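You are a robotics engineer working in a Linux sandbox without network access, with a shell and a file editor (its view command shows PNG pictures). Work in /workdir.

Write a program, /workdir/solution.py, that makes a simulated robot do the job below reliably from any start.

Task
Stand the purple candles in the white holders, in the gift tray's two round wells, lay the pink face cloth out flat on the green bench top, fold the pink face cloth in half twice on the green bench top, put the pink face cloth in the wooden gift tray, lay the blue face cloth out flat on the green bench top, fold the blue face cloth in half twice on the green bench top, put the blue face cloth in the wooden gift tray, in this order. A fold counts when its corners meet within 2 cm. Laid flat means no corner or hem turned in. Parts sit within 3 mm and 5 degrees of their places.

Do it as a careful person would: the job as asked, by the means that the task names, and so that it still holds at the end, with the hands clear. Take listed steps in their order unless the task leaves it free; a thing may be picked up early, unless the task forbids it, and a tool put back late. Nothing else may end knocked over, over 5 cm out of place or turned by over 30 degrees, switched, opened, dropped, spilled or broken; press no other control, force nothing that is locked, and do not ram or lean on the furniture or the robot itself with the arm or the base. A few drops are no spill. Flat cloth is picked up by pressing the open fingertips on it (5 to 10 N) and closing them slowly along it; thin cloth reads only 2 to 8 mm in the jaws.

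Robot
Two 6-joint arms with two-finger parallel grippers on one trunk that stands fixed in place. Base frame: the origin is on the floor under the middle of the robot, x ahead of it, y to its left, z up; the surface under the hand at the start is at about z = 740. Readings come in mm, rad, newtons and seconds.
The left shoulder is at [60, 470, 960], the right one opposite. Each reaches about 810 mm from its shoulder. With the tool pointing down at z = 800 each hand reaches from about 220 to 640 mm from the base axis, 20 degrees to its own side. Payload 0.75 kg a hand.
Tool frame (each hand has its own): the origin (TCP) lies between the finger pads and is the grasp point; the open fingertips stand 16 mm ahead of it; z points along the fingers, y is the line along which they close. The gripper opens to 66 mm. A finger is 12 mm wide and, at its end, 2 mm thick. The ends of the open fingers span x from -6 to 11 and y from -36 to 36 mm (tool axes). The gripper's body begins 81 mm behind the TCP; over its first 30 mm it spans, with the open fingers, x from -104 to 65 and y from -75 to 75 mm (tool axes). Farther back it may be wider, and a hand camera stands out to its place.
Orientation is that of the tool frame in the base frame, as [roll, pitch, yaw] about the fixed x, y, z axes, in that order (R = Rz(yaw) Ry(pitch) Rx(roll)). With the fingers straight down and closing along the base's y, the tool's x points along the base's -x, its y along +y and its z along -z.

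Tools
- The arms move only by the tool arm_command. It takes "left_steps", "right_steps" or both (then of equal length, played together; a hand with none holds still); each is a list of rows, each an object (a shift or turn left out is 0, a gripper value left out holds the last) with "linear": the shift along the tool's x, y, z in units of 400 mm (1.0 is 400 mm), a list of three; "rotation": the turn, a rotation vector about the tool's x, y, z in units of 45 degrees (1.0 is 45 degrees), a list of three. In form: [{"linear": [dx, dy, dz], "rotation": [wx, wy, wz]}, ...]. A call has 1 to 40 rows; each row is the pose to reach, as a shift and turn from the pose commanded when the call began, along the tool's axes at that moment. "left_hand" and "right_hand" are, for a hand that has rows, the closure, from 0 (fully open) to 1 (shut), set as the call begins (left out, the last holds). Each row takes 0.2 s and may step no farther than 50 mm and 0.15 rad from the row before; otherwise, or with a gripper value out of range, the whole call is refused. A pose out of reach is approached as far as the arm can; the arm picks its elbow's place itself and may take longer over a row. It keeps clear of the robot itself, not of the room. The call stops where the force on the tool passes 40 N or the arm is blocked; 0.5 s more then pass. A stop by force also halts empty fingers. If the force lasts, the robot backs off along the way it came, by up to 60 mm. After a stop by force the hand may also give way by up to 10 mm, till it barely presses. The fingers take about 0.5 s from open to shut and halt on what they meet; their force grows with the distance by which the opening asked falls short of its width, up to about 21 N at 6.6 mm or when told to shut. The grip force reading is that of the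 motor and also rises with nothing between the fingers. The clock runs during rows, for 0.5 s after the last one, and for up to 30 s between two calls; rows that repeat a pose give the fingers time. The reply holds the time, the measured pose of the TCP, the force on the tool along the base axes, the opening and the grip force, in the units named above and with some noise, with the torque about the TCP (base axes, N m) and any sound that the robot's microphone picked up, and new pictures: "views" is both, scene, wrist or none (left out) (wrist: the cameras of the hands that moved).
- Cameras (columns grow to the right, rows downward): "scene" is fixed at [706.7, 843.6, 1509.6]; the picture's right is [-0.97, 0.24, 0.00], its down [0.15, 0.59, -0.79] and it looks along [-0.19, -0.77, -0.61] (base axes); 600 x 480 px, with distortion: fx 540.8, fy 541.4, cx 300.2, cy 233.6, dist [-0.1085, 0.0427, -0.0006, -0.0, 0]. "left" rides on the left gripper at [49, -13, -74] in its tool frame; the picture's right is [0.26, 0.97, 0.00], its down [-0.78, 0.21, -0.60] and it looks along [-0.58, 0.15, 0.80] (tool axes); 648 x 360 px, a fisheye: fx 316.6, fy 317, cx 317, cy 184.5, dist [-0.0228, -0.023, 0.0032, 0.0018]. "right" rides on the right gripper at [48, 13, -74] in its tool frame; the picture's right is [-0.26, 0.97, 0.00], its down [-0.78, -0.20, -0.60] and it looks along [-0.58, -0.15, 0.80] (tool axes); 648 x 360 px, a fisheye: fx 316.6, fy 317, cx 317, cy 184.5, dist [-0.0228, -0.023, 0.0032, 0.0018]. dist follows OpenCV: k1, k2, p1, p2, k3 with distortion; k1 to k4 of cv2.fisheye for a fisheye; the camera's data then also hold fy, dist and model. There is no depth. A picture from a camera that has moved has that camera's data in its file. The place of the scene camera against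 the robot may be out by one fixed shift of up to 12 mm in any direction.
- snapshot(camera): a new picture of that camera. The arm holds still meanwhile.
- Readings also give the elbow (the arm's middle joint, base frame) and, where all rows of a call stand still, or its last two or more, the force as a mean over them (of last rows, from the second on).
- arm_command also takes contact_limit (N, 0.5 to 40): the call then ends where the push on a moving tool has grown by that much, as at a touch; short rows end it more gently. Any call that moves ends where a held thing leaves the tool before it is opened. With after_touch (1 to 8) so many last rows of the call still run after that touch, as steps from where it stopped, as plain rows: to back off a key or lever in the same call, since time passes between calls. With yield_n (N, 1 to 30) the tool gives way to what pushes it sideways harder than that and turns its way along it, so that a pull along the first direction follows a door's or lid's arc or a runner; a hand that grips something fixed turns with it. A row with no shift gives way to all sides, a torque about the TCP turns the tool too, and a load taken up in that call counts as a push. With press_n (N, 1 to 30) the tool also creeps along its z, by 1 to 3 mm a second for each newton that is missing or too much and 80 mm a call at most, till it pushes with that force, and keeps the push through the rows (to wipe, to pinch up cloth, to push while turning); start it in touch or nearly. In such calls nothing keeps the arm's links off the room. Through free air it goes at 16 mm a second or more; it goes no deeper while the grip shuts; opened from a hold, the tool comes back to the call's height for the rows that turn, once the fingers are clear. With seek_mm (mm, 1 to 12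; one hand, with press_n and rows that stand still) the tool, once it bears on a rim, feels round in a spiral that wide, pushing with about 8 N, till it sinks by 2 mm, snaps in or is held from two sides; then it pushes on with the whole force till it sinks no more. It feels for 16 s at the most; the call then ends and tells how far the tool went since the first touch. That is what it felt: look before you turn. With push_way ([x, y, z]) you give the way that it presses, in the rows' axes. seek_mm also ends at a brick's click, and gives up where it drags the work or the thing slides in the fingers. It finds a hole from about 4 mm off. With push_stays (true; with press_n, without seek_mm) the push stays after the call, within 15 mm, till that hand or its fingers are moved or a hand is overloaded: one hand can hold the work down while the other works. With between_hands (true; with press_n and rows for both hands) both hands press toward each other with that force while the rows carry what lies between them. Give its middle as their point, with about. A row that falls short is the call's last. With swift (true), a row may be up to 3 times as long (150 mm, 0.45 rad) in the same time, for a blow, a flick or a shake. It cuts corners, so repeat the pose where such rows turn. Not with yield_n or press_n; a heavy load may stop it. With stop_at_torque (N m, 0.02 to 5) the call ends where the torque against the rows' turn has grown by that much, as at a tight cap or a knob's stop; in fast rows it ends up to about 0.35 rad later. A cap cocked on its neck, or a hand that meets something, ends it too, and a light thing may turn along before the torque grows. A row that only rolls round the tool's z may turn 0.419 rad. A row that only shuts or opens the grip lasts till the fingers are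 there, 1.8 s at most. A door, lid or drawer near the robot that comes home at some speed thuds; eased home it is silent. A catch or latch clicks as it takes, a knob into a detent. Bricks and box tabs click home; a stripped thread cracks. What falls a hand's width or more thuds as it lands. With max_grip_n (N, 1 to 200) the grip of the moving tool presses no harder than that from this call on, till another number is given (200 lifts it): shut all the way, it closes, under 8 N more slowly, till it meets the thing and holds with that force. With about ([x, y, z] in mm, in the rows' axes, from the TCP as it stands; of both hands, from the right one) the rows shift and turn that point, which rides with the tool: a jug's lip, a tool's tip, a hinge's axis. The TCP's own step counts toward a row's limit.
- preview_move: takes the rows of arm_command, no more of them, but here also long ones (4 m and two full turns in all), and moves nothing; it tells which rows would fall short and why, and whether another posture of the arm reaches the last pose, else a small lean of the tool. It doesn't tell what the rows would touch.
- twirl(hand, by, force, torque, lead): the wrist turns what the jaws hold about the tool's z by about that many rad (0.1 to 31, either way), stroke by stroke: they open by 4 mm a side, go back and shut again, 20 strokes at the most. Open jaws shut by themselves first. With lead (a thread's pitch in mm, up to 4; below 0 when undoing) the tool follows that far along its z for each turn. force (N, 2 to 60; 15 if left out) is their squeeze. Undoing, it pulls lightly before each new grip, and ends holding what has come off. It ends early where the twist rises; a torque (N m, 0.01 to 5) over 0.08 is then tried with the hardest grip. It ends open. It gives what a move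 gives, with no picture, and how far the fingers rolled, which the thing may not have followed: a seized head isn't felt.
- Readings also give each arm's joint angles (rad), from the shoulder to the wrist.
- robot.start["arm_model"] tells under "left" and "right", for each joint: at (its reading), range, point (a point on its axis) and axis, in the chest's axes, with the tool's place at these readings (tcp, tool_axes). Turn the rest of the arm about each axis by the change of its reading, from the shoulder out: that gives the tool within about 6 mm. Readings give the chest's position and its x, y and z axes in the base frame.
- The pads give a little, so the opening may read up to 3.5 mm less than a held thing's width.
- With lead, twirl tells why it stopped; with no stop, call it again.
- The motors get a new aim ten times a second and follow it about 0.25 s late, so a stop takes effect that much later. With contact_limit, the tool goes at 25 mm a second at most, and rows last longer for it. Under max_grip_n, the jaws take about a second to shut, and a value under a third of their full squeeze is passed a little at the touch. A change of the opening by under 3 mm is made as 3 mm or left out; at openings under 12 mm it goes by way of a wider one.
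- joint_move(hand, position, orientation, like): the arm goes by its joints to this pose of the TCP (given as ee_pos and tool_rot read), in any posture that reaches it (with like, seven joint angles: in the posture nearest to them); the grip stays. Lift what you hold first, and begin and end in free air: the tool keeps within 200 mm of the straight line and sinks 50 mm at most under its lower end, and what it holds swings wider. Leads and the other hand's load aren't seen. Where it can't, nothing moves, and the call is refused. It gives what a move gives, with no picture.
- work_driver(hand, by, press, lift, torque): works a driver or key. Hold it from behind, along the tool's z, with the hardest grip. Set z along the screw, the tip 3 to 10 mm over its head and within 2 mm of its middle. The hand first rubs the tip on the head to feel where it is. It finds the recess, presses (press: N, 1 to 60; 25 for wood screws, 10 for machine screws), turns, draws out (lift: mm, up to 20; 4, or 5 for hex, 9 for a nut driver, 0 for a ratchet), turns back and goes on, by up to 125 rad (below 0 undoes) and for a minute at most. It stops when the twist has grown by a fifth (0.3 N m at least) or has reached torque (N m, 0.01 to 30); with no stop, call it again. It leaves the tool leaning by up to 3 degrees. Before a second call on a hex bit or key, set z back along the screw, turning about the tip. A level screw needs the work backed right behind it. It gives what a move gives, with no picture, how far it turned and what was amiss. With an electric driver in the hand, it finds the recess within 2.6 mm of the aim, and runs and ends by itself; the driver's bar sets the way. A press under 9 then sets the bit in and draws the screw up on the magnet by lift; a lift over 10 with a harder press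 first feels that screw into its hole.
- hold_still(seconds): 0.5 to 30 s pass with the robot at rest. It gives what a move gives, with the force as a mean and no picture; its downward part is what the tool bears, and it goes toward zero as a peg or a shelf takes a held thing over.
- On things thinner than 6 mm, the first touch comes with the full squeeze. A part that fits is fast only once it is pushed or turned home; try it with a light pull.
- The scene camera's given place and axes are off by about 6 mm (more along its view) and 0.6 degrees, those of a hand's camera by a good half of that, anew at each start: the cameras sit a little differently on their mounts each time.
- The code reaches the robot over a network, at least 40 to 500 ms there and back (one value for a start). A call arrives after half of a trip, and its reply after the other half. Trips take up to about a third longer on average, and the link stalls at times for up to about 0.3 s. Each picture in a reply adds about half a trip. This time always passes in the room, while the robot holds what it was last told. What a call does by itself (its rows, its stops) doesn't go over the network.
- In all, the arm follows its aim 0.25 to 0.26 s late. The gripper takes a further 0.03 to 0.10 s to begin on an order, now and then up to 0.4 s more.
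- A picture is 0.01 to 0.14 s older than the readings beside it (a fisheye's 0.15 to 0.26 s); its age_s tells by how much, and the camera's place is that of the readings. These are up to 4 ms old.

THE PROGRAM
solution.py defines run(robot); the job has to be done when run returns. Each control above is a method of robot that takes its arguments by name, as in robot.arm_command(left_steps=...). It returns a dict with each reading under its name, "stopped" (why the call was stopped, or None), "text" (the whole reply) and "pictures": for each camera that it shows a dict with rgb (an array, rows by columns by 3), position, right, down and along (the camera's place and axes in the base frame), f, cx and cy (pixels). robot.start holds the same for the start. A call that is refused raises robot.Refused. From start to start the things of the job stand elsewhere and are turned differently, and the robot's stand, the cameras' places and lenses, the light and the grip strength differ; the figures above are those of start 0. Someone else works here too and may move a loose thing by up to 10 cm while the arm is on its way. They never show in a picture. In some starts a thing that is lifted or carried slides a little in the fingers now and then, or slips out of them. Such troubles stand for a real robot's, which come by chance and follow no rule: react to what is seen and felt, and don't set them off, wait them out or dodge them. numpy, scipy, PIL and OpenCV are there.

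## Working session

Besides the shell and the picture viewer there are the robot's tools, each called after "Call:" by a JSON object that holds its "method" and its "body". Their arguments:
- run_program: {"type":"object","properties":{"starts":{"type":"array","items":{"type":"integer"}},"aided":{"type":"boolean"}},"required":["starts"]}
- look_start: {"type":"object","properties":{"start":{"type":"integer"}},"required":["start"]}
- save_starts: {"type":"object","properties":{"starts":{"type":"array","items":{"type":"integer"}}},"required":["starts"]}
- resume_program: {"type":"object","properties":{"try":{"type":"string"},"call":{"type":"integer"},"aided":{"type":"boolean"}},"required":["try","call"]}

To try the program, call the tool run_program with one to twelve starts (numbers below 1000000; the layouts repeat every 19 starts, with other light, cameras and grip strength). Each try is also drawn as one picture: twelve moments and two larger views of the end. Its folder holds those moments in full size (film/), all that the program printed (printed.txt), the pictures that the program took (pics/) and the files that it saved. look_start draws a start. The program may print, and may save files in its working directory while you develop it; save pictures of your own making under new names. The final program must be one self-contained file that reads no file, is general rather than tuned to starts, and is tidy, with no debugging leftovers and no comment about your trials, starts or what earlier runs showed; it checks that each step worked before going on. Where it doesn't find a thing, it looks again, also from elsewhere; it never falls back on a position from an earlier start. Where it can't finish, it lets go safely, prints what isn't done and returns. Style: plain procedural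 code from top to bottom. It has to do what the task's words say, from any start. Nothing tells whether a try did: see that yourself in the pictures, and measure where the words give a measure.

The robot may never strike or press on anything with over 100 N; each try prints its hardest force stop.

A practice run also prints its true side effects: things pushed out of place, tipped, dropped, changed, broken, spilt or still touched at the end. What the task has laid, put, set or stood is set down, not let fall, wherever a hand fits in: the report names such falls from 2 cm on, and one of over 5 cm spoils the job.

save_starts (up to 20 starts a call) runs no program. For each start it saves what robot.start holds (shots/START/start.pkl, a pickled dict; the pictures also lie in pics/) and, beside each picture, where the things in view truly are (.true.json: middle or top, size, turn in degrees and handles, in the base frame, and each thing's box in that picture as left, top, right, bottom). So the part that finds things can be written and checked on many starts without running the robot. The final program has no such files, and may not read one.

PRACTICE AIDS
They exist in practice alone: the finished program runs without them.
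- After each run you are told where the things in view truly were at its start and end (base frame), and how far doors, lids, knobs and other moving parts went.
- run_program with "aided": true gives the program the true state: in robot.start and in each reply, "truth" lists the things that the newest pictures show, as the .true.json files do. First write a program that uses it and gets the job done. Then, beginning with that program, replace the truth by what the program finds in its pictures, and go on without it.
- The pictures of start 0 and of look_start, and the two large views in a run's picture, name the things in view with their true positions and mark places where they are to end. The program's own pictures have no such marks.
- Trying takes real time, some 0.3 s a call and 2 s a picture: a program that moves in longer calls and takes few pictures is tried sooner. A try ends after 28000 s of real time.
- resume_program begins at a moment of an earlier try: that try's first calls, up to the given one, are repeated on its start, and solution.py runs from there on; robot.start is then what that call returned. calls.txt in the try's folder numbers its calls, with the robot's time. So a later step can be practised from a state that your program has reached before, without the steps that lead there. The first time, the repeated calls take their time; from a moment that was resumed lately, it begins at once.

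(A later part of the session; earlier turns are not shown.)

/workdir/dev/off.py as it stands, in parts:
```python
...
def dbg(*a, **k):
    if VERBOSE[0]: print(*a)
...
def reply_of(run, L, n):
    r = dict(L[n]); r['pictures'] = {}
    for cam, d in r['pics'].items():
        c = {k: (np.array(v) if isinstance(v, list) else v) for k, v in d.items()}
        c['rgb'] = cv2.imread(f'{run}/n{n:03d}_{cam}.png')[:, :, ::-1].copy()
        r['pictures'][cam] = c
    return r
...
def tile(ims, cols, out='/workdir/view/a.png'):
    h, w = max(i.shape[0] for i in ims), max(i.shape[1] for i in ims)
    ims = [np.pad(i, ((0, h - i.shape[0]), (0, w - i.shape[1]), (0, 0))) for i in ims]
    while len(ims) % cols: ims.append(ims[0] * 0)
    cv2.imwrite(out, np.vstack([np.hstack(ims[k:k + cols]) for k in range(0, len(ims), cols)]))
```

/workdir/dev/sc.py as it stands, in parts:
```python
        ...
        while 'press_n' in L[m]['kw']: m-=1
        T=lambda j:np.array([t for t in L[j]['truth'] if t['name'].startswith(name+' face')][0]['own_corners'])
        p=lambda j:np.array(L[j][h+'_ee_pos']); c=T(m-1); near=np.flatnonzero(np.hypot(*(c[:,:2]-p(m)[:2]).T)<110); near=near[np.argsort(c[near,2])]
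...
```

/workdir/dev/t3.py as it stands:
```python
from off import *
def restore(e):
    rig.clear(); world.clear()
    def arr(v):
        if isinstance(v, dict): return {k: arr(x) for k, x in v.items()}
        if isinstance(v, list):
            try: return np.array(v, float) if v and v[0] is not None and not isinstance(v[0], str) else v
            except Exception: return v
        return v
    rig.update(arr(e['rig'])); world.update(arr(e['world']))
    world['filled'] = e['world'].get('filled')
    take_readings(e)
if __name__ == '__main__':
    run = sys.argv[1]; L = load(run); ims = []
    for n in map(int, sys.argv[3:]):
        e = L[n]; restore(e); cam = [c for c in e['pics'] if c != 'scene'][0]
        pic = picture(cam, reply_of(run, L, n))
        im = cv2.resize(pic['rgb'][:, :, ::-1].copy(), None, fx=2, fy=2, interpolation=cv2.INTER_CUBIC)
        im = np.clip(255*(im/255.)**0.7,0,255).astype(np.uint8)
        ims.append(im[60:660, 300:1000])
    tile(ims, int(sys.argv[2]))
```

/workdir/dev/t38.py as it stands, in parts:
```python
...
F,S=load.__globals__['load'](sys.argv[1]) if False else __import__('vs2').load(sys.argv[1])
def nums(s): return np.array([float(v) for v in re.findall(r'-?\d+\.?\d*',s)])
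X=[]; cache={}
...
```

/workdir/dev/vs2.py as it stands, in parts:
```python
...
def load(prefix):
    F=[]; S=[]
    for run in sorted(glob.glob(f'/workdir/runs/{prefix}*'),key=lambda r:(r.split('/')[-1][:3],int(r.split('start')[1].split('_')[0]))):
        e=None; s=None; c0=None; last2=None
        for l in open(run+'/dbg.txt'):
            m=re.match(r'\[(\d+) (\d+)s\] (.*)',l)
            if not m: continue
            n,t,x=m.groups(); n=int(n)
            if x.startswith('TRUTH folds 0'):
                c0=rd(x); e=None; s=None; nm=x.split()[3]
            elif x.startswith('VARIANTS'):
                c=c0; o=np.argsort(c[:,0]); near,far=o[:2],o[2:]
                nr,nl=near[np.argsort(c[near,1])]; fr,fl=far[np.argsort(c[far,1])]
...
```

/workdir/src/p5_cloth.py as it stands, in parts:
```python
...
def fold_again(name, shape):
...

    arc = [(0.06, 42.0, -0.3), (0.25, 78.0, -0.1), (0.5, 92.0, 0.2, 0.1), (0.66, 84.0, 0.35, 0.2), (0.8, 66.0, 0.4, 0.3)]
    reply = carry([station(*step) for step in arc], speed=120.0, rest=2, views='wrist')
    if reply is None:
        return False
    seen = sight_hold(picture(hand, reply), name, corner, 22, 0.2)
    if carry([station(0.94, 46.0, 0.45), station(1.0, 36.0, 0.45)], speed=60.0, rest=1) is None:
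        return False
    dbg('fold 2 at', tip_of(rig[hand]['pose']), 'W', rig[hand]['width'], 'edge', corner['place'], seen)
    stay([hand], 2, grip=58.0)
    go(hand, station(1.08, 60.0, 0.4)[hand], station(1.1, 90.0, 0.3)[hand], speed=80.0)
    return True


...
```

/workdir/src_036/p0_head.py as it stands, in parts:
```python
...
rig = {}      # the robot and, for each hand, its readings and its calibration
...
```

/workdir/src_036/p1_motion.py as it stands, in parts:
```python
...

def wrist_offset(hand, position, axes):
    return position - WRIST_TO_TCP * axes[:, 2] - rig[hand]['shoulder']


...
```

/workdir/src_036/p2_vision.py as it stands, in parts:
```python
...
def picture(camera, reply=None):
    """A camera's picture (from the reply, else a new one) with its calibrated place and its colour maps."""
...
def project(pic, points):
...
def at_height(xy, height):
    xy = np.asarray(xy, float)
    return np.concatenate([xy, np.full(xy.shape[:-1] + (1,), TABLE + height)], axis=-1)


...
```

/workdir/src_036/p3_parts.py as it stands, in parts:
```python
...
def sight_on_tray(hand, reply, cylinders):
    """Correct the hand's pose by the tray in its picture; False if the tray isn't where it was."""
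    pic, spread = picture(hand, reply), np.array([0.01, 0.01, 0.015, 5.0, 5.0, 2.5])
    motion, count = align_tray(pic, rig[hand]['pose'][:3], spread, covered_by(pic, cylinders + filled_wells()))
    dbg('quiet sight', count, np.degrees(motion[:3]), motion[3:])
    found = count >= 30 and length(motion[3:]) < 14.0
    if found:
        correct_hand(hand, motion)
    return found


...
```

```bash
cd /workdir/dev; python3 t36.py 037 | cut -c1-260; python3 t38.py 037 | tail -8
```

```text
 21 240 own [-4.  7.] tip-edge [42.7 24.3] z 35 edge-true [3.9 0.7] tip-top [50.6 18. ] drag: tip-nl [ 29.5 -29.5  18.9] nlz 14.0 dep 16.1 w 8.6 tailmove [0. 0.] z [ 5.  9. 16. 27.] True
 21 361 own [-3.  7.] tip-edge [41. 29.] z 36 edge-true [4.2 3.4] tip-top [48.2 25.4] drag: tip-nl [ 30.8 -26.8  20.7] nlz 13.0 dep 13.2 w 7.0 tailmove [0. 0.] z [ 3. 12. 20. 28.] True
 22 268 own [-5. 10.] tip-edge [41.1 25.3] z 36 edge-true [1.3 8. ] tip-top [47.4 23.3] drag: tip-nl [ 21.8 -22.2  17.8] nlz 7.0 dep 14.4 w 7.6 tailmove [0. 0.] z [ 3. 12. 16. 28.] True
 22 364 own [2. 5.] tip-edge [41.3 23.6] z 36 edge-true [4.7 5.9] tip-top [44.  24.5] drag: tip-nl [ 21.3 -18.3  19.9] nlz 19.0 dep 12.8 w 6.1 tailmove [-1.  0.] z [ 3. 10. 15. 27.] True
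 23 153 own [-5.  9.] tip-edge [42.2 24.3] z 35 edge-true [-2.9  5.8] tip-top [44.3 21.1] drag: tip-nl [ 24.7 -11.4  17.1] nlz 6.0 dep 11.3 w 7.0 tailmove [ 0. -3.] z [ 4. 10. 15. 29.] True
 23 318 own [-5. 10.] tip-edge [39.9 28. ] z 36 edge-true [-3.8  3.5] tip-top [41.1 21.5] drag: tip-nl [34.8 -7.7 19.6] nlz 29.0 dep 12.6 w 7.8 tailmove [1. 0.] z [ 3. 10. 17. 21.] True
 24 230 own [-1.  9.] tip-edge [45.1 20.2] z 37 edge-true [2.  0.2] tip-top [48.1 11.4] drag: tip-nl [ 31.6 -19.   12.1] nlz 12.0 dep 16.2 w 8.6 tailmove [-1.  0.] z [ 3. 12. 23. 25.] True
 24 352 own [ 3. 19.] tip-edge [41.9 25.9] z 35 edge-true [ 3.3 15.3] tip-top [42.2 22.2] drag: tip-nl [ 25.8 -19.9  14.4] nlz 4.0 dep 15.1 w 6.9 tailmove [-2.  0.] z [ 7. 13. 18. 22.] True
 25 184 own [29. -5.] tip-edge [40.4 26.9] z 36 edge-true [34.1 -7.6] tip-top [45.5 24.3] drag: tip-nl [ 32.7 -12.8  19.3] nlz 24.0 dep 16.7 w 7.0 tailmove [0. 0.] z [ 3. 11. 17. 22.] True
 25 283 own [ 30. -11.] tip-edge [40.9 26.2] z 36 edge-true [ 34.6 -12.5] tip-top [45.5 24.7] drag: tip-nl [22.1 -9.8 18.6] nlz 20.0 dep 13.2 w 5.9 tailmove [1. 0.] z [ 4. 19. 14. 24.] True
 26 183 own [-9. 10.] tip-edge [41.4 22.9] z 35 edge-true [-2.1  4. ] tip-top [48.3 16.9] drag: tip-nl [ 17.5 -22.2  16.6] nlz 12.0 dep 14.7 w 6.5 tailmove [0. 1.] z [ 5.  9. 10. 23.] True
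 26 345 own [-6. 14.] tip-edge [42.3 23.9] z 37 edge-true [-2.1  4.7] tip-top [46.2 14.6] drag: tip-nl [ 23.5 -19.5  17.7] nlz 15.0 dep 14.5 w 6.1 tailmove [0. 0.] z [ 3. 10. 21. 22.] True
 27 164 own [-5. 18.] tip-edge [40.4 26.5] z 34 edge-true [-5.5  2. ] tip-top [39.9 10.5] drag: tip-nl [28.   7.7 17.8] nlz 40.0 dep 13.5 w 5.3 tailmove [0. 1.] z [ 6. 11. 17. 19.] True
 27 284 own [ 3. 17.] tip-edge [43.1 20.4] z 34 edge-true [-3.2  2.1] tip-top [36.9  5.5] drag: tip-nl [27.4  4.9 20. ] nlz 36.0 dep 14.2 w 4.8 tailmove [-2.  0.] z [ 3. 14. 19. 24.] True
 28 207 own [-13.   0.] tip-edge [44.4 20.9] z 36 edge-true [-11.8   1.6] tip-top [45.6 22.5] drag: tip-nl [ 47.8 -25.6  18.6] nlz 10.0 dep 15.3 w 8.2 tailmove [0. 0.] z [ 4.  8. 12. 19.] True
 28 326 own [-16.  -2.] tip-edge [46.1 21. ] z 37 edge-true [-10.5  -0.8] tip-top [51.6 22.2] drag: tip-nl [ 46.1 -21.   19.2] nlz 20.0 dep 14.7 w 5.1 tailmove [ 0. -2.] z [ 3.  7.  5. 21.] True
 29 161 own [-4.  5.] tip-edge [42.6 20.9] z 36 edge-true [0.7 3.6] tip-top [47.3 19.5] drag: tip-nl [ 34.2 -21.6  15.9] nlz 6.0 dep 16.0 w 6.5 tailmove [0. 0.] z [ 4.  9. 12. 23.] True
 29 340 own [-7.  2.] tip-edge [42.8 25.8] z 35 edge-true [-0.8  4.5] tip-top [49.  28.3] drag: tip-nl [ 34.8 -16.8  21.3] nlz 10.0 dep 13.4 w 7.5 tailmove [ 0. -1.] z [ 3. 10. 13. 24.] True
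 31 134 own [-1. 18.] tip-edge [38.1 27.4] z 36 edge-true [ 3.6 10.8] tip-top [42.7 20.2] drag: tip-nl [ 11.1 -15.4  15.3] nlz 12.0 dep 15.5 w 7.6 tailmove [1. 0.] z [ 3. 19. 17. 29.] True
 31 280 own [-1.  4.] tip-edge [41.7 24.7] z 36 edge-true [-0.2 -0.3] tip-top [42.5 20.4] drag: tip-nl [ 15.4 -15.5  15.9] nlz 20.0 dep 20.4 w 7.6 tailmove [ 3. -6.] z [ 3.  9. 19. 30.] True
 33 133 own [-6.  7.] tip-edge [41.8 24. ] z 37 edge-true [0.7 1.2] tip-top [48.5 18.2] drag: tip-nl [ 36.3 -18.   18. ] nlz 15.0 dep 13.9 w 6.2 tailmove [-2.  0.] z [ 3.  8. 14. 24.] True
 33 290 own [-12.   2.] tip-edge [42.6 23. ] z 35 edge-true [ 0.7 -0.3] tip-top [55.3 20.7] drag: tip-nl [ 35.3 -24.5  17.9] nlz 10.0 dep 14.2 w 6.2 tailmove [-1. -1.] z [ 3.  9. 10. 19.] True
[ -1.6   7.   42.   24.3   2.3   2.5  45.9  19.8 775.8  14.6   6.8  24.1   0.2  -8.3]
[10.9  7.5  1.7  2.5 11.   5.5  4.1  5.3  0.7  1.8  1.   3.3  4.5  3.7]
[[ 1.   -0.37 -0.4   0.35  0.94 -0.52 -0.31  0.15 -0.05  0.09 -0.07  0.13 -0.24  0.53]
 [-0.37  1.   -0.26  0.08 -0.5   0.78 -0.48 -0.57 -0.29 -0.08 -0.03  0.11  0.34 -0.23]]
[  0.2  -8.3   2.9  -6.4  13.6  -0.4  -1.4  29.  -22.5  25.8   4.    1.    0.   16.5  30.   -7.1   2. ]
[4.5 3.7 2.4 5.2 1.3 1.8 2.4 9.2 5.8 2.4 0.4 3.7 1.7 3.7 9.3 5.7 9.6]
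[[ 1.   -0.15 -0.18 -0.18 -0.42 -0.06 -0.25 -0.83 -0.31 -0.39 -0.18  0.43  0.45  0.41 -0.83 -0.32 -0.23]
 [-0.15  1.    0.23  0.3   0.12  0.25  0.46  0.36 -0.22  0.44 -0.18 -0.15  0.14 -0.45  0.36 -0.38  0.25]]
[ 3.  -1.   3.4  6.4 13.7 -1.8  1.2 18.9 19.4 25.   3.7 -0.2  0.1 17.6 21.9  5.5  0.8]
[5.2 3.9 2.  3.5 1.1 4.  1.8 8.4 5.2 3.4 0.5 4.5 1.7 3.2 7.2 5.4 6.6]
[[ 1.   -0.65  0.39 -0.3  -0.31  0.26  0.41 -0.39  0.44  0.1   0.    0.06 -0.03  0.1  -0.6   0.45 -0.  ]
 [-0.65  1.   -0.05  0.6   0.39 -0.34 -0.14  0.3  -0.4   0.03 -0.26 -0.12  0.01 -0.17  0.45 -0.38  0.34]]
```

```bash
cd /workdir/dev; cat t32.py; cat t37.py; cat t3.py | head -40; cat off.py | head -30
```

```text
from t3 import *
import vs2
tag=sys.argv[2]; sel=[int(x) for x in sys.argv[4:]]
F,S=vs2.load(sys.argv[1])
E=[e for e in F+S if tag in e]
print(len(E))
ims=[]
for k in sel:
    e=E[k]; run='../runs/'+e['run']; L=load(run); n=e['N'][tag]; restore(L[n]); pic=picture('right',reply_of(run,L,n))
    c=e[tag]+[0,0,740]; Z=3
    im=cv2.resize(pic['rgb'][:,:,::-1].copy(),None,fx=Z,fy=Z,interpolation=cv2.INTER_CUBIC)
    for p,col in zip(project(pic,c),[(0,0,255),(0,255,255),(0,255,0),(255,0,0)]):
        cv2.circle(im,(int(p[0]*Z),int(p[1]*Z)),4,col,1)
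    x0,y0=project(pic,c).mean(axis=0)*Z
    x0=int(np.clip(x0-200,0,648*Z-480)); y0=int(np.clip(y0-140,0,360*Z-360))
    im=im[y0:y0+360,x0:x0+480].copy()
    cv2.putText(im,'%d %s %d sp %d'%(k,e['run'][9:],n,vs2.spread(c)),(5,350),0,0.6,(255,255,255),2)
    ims.append(im)
tile(ims,int(sys.argv[3]))
from t3 import *
import vs2
tag=sys.argv[2]; sel=[int(x) for x in sys.argv[4:]]
F,S=vs2.load(sys.argv[1])
E=[e for e in F+S if tag in e]
print(len(E))
ims=[]
for k in sel:
    e=E[k]; run='../runs/'+e['run']; L=load(run); n=e['N'][tag]; restore(L[n]); pic=picture('right',reply_of(run,L,n))
    c=e[tag]; o=c[3,:2]
    pts=grid(o-35,o+55,0.4); h=c[3,2]+2.7
    im=plan_view(pic,pic['rgb'],pts,h)[:,:,::-1]
    lg=pic['log']; g=np.sqrt(sum((cv2.Sobel(lg,cv2.CV_32F,*d)**2).sum(2) for d in ((1,0),(0,1))))/8
    gm=plan_view(pic,g,pts,h); gm=np.clip(gm/0.12*255,0,255)[...,None]*np.ones(3)
    im=np.hstack([im,gm]).astype(np.uint8).copy()
    cv2.putText(im,'%d %s %d sp %d'%(k,e['run'][9:],n,vs2.spread(c)),(5,220),0,0.5,(255,255,255),1)
    ims.append(im)
tile(ims,int(sys.argv[3]))
from off import *
def restore(e):
    rig.clear(); world.clear()
    def arr(v):
        if isinstance(v, dict): return {k: arr(x) for k, x in v.items()}
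        if isinstance(v, list):
            try: return np.array(v, float) if v and v[0] is not None and not isinstance(v[0], str) else v
            except Exception: return v
        return v
    rig.update(arr(e['rig'])); world.update(arr(e['world']))
    world['filled'] = e['world'].get('filled')
    take_readings(e)
if __name__ == '__main__':
    run = sys.argv[1]; L = load(run); ims = []
    for n in map(int, sys.argv[3:]):
        e = L[n]; restore(e); cam = [c for c in e['pics'] if c != 'scene'][0]
        pic = picture(cam, reply_of(run, L, n))
        im = cv2.resize(pic['rgb'][:, :, ::-1].copy(), None, fx=2, fy=2, interpolation=cv2.INTER_CUBIC)
        im = np.clip(255*(im/255.)**0.7,0,255).astype(np.uint8)
        ims.append(im[60:660, 300:1000])
    tile(ims, int(sys.argv[2]))
"""offline helpers: load the program's parts with a fake robot"""
import os, sys, json, pickle, glob, numpy as np, cv2
np.set_printoptions(precision=2, suppress=True, linewidth=160)
NS = {}
VERBOSE = [False]
def dbg(*a, **k):
    if VERBOSE[0]: print(*a)
NS['V']={'pinch':'B'}; NS['dbg'] = dbg; NS['dump'] = lambda *a, **k: None
for f in sorted(glob.glob('/workdir/src/p*.py')):
    exec(compile(open(f).read(), f, 'exec'), NS)
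globals().update({k: v for k, v in NS.items() if not k.startswith('__')})
class Fake:
    def __init__(s, start): s.start = start
    def hold_still(s, seconds): return s.start
def start_of(s):
    return pickle.load(open(f'/workdir/shots/{s if os.path.exists(f"/workdir/shots/{s}") else s % 19}/start.pkl', 'rb'))
def truth_of(s):
    T = {}
    for c in ('scene', 'left', 'right'):
        for t in json.load(open(f'/workdir/shots/{s if os.path.exists(f"/workdir/shots/{s}") else s % 19}/pics/000_{c}.true.json'))['things']:
            t.pop('box', None)
            if t not in T.setdefault(t['name'], []): T[t['name']].append(t)
    return T
def load(run):
    return [json.loads(l) for l in open(f'{run}/log.jsonl')]
def reply_of(run, L, n):
    r = dict(L[n]); r['pictures'] = {}
    for cam, d in r['pics'].items():
        c = {k: (np.array(v) if isinstance(v, list) else v) for k, v in d.items()}
        c['rgb'] = cv2.imread(f'{run}/n{n:03d}_{cam}.png')[:, :, ::-1].copy()
```

```bash
cd /workdir/dev; python3 t32.py 037 checkb 4 0 1 2 3 4 5 6 7 8 9 10 11 12 13 14 15
```

```text
60
```

View /workdir/view/a.png

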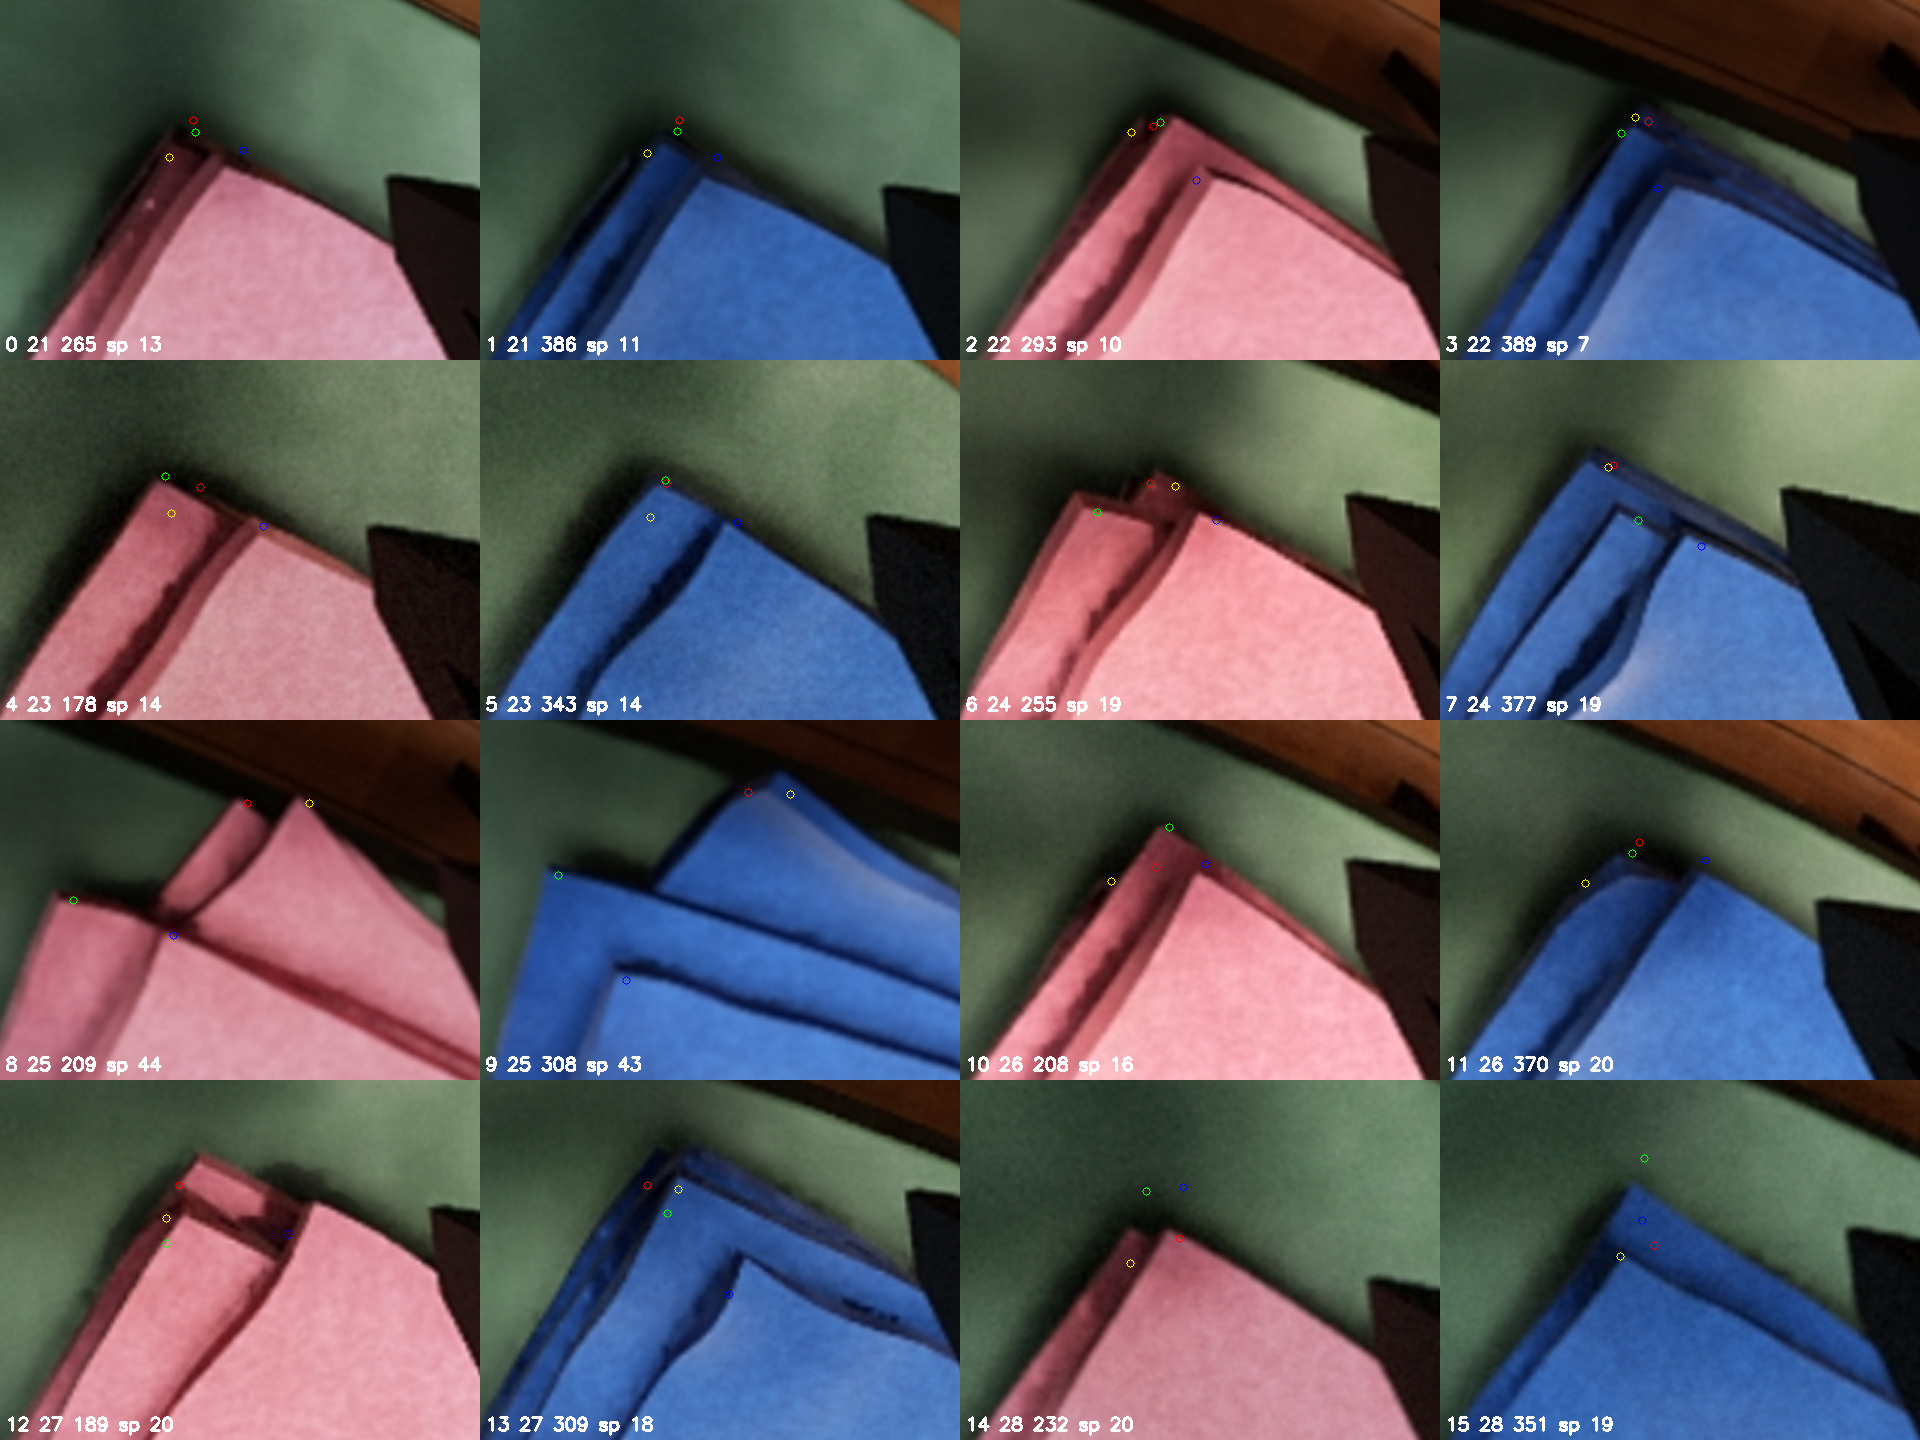

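```bash
cd /workdir/dev; cat > t41.py <<'E'
from t3 import *
import vs2, re
F,S=vs2.load(sys.argv[1])
def nums(s): return np.array([float(v) for v in re.findall(r'-?\d+\.?\d*',s)])
E=[e for e in F if 'folds2' in e]; ims=[]
for k in map(int,sys.argv[3:]):
    e=E[k]; run='../runs/'+e['run']; L=load(run)
    lines=[l for l in open(run+'/dbg.txt') if e['n']<=int(l[1:].split()[0])<=e['N']['folds2']]
    f2=[l for l in lines if 'fold 2 at' in l][-1]; v=nums(f2.split('fold 2 at')[1]); edge=v[4:6]; n=int(f2[1:].split()[0])-1
    restore(L[n]); pic=picture('left',reply_of(run,L,n)); Z=2
    im=cv2.resize(pic['rgb'][:,:,::-1].copy(),None,fx=Z,fy=Z,interpolation=cv2.INTER_CUBIC); im=np.clip(255*(im/255.)**0.75,0,255).astype(np.uint8)
    c=e['folds2']+[0,0,740]
    for p,col in zip(project(pic,c[:2]),[(0,0,255),(0,255,255)]): cv2.circle(im,(int(p[0]*Z),int(p[1]*Z)),4,col,1)
    p=project(pic,at_height(edge,3.0)); cv2.drawMarker(im,(int(p[0]*Z),int(p[1]*Z)),(255,255,255),0,12,1)
    im=im[0:480,200:840].copy()
    cv2.putText(im,'%d %s %d'%(k,e['run'][9:],n),(5,470),0,0.6,(255,255,255),2); ims.append(im)
    print(k,e['run'],'cam-corner',pic['position']-at_height(edge,0),'tilt',np.degrees(rig['left']['tilt']),'shift',rig['left']['shift'],'edge-true',edge-c[:2,:2].min(0))
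tile(ims,int(sys.argv[2]))
E
python3 t41.py 037 3 0 2 4 7 12 14 15 18 19
```

```text
0 037_start21 cam-corner [ -5.34  27.84 141.33] tilt [-2.51 -0.76  2.2 ] shift [ 1.44 -2.39  0.83] edge-true [3.9 0.7]
2 037_start22 cam-corner [-16.78  34.21 147.48] tilt [-0.37 -0.52 -0.34] shift [-0.44  0.65  0.03] edge-true [1.3 8. ]
4 037_start23 cam-corner [ -4.17  34.56 150.34] tilt [ 0.51  1.88 -0.04] shift [ 0.39  3.03 -2.96] edge-true [-2.9  5.8]
7 037_start24 cam-corner [-16.72  32.19 149.92] tilt [ 1.14  0.6  -1.83] shift [ 1.05  0.13 -2.26] edge-true [ 3.3 15.3]
12 037_start27 cam-corner [ -3.73  42.23 140.76] tilt [ 1.57  3.94 -1.27] shift [ 2.71  6.24 -4.98] edge-true [-5.5  2. ]
14 037_start28 cam-corner [  8.36  39.56 151.05] tilt [3.02 1.5  3.67] shift [-0.05 -1.99 -5.32] edge-true [-11.8   1.6]
15 037_start28 cam-corner [  4.11  42.97 151.04] tilt [3.02 1.5  3.67] shift [-0.05 -1.99 -5.27] edge-true [-10.5  -0.8]
18 037_start31 cam-corner [ -7.97  31.78 143.37] tilt [-7.97 -0.81  6.34] shift [ 0.98  5.09 -0.06] edge-true [ 3.6 10.8]
19 037_start31 cam-corner [ -2.42  42.44 141.02] tilt [-7.97 -0.81  6.34] shift [0.98 5.09 0.16] edge-true [-0.2 -0.3]
```

View /workdir/view/a.png

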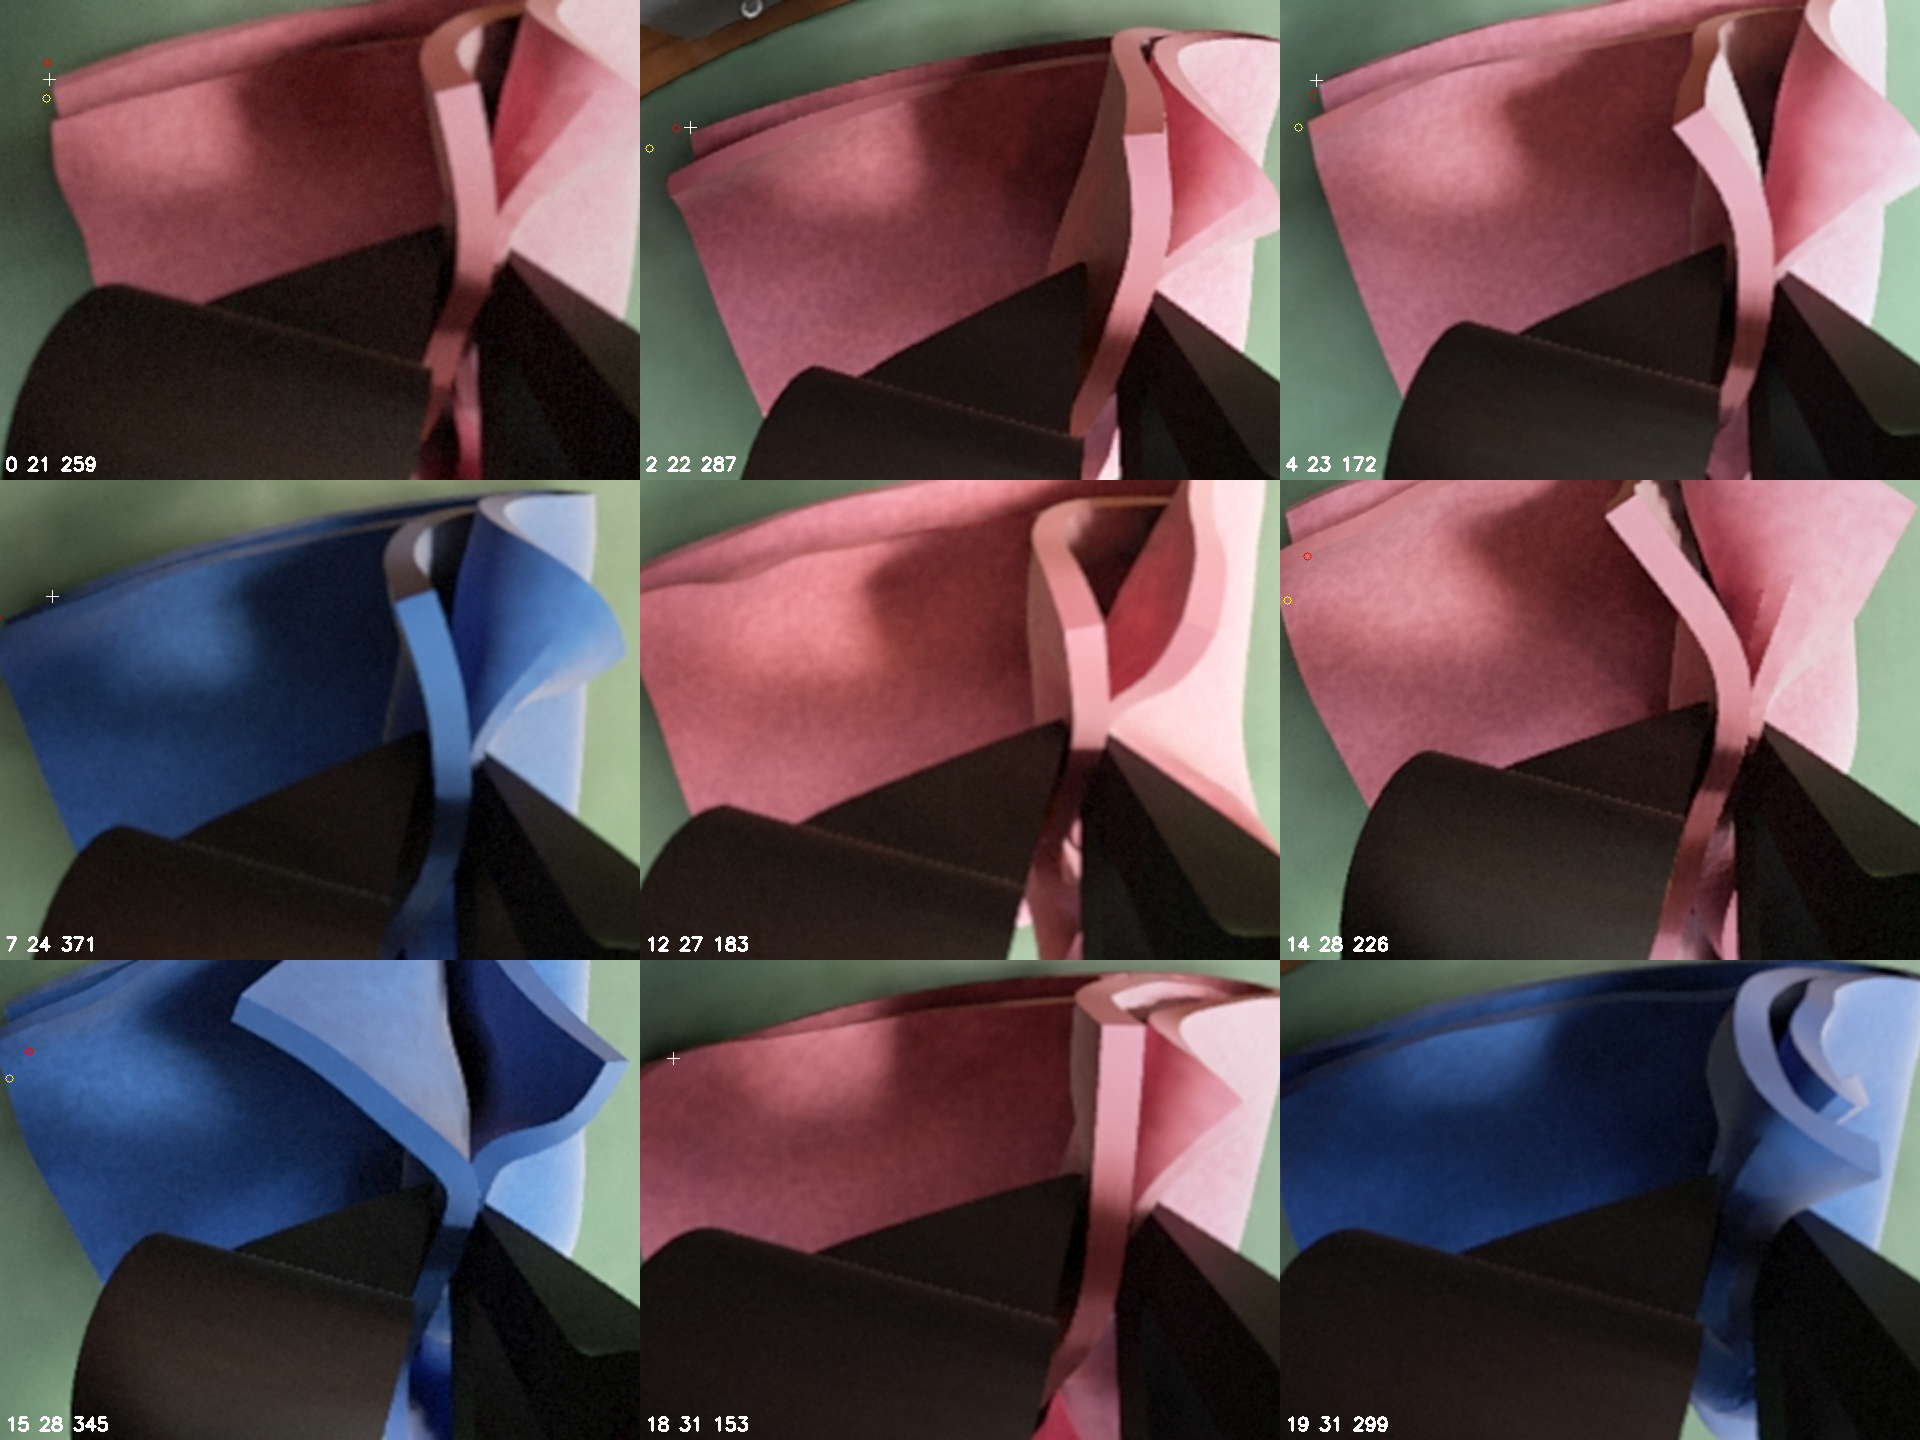

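```bash
cd /workdir/dev; grep -n "^\[2[12][0-9] " ../runs/037_start28/dbg.txt | cut -c1-190; cat > t42.py <<'E'
from t3 import *
import vs2, re
run='../runs/'+sys.argv[1]; L=load(run); ims=[]
def nums(s): return np.array([float(v) for v in re.findall(r'-?\d+\.?\d*',s)])
D=open(run+'/dbg.txt').read().split('\n')
for a in sys.argv[3:]:
    n=int(a[:-1]); cam={'l':'left','r':'right'}[a[-1]]
    restore(L[n]); pic=picture(cam,reply_of(run,L,n)); Z=1
    im=np.clip(255*(pic['rgb'][:,:,::-1]/255.)**0.75,0,255).astype(np.uint8).copy()
    for t in L[n].get('truth') or []:
        if 'cloth' in t['name']:
            for p in project(pic,np.array(t['own_corners'])): cv2.circle(im,(int(p[0]*Z),int(p[1]*Z)),3,(0,255,255),1)
    for l in D:
        if l.startswith('[%d '%n) and 'quiet sight '+cam in l:
            v=nums(l.split(cam)[1]); 
            for q,col in ((v[:2],(0,0,255)),(v[:2]+v[2:4],(255,255,255))):
                p=project(pic,at_height(q,3.0)); cv2.drawMarker(im,(int(p[0]*Z),int(p[1]*Z)),col,0,10,1)
    cv2.putText(im,a,(5,350),0,0.6,(255,255,255),2); ims.append(im)
tile(ims,int(sys.argv[2]))
E
python3 t42.py 037_start28 2 219l 220l 221l 226l
```

```text
205:[212 424s] pinched left [541.1 179.2 756.2  -1.6  -0.1  -0.2] z 4.6 [ 0.7 -0.9  7.9] B W 4.20
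206:[212 424s] pinched right [546.4 -35.6 755.6   1.3   0.    0.5] z 8.0 [ 2.7  7.8 10.1] B W 3.80
207:[212 424s] TRUTH pinched pink 535,-41,3 305,-51,8 307,205,8 541,200,19 sides [230, 256, 234, 241] spread 344 open 0.96 top 19
208:[213 425s] TRUTH taut pink 551,-38,3 321,-50,9 322,207,8 558,197,23 sides [230, 257, 236, 235] spread 342 open 0.96 top 23
209:[213 425s] taut tips [array([557.6, 175.6, 749.8]), array([564.9, -19.9, 750.5])] insets [17, 17]
210:[214 429s] quiet sight left [332.4 196.7] [-10.   2.] 0.99
211:[214 429s] quiet sight right [338.6 -46.6] [-16.   2.] 0.65
212:[214 429s] TRUTH arc pink 396,-50,47 314,-48,8 323,207,8 397,201,68 sides [82, 255, 74, 251] spread 267 open 0.55 top 68
213:[214 429s] goals [array([322.4, 198.7]), array([322.6, -44.6])] gathered [22, 15]
214:[215 432s] TRUTH down pink 334,-46,14 300,-46,9 326,207,10 351,192,28 sides [34, 254, 29, 239] spread 254 open 0.50 top 28
215:[218 437s] TRUTH folds 1 pink 315,-52,18 308,-47,6 331,208,8 334,195,13 sides [9, 256, 13, 248] spread 260 open 0.51 top 19
216:[218 437s] SHAPE 1 [127.2 259. ] misfit 10 area 0.49 [375.5  75.7]
217:[219 441s] quiet sight left [325.2 210.8] [27. -3.] 0.98
218:[220 443s] quiet sight left [352.2 207.8] [-5.  2.] 0.98
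219:[221 445s] quiet sight left [385.  206.1] [ 0. -2.] 0.99
220:[224 451s] scooped left z 1.8 depth 15.3 W 8.20 lean 0.15
221:[225 452s] quiet sight scene [329.2  46.6] [-22.  -6.] 0.78
222:[225 452s] TRUTH dragged pink 315,34,17 306,41,6 335,293,10 327,270,40 sides [11, 254, 24, 236] spread 259 open 0.48 top 40
223:[225 452s] tail [307.2  40.6] True W 6.20 tip [382.8 267.4 758.6]
224:[226 457s] quiet sight left [307.2  40.6] [-13.  -5.] 0.82
225:[227 459s] fold 2 at [338.6  56.5 775.6] W 6.20 edge [294.2  35.6] True
```

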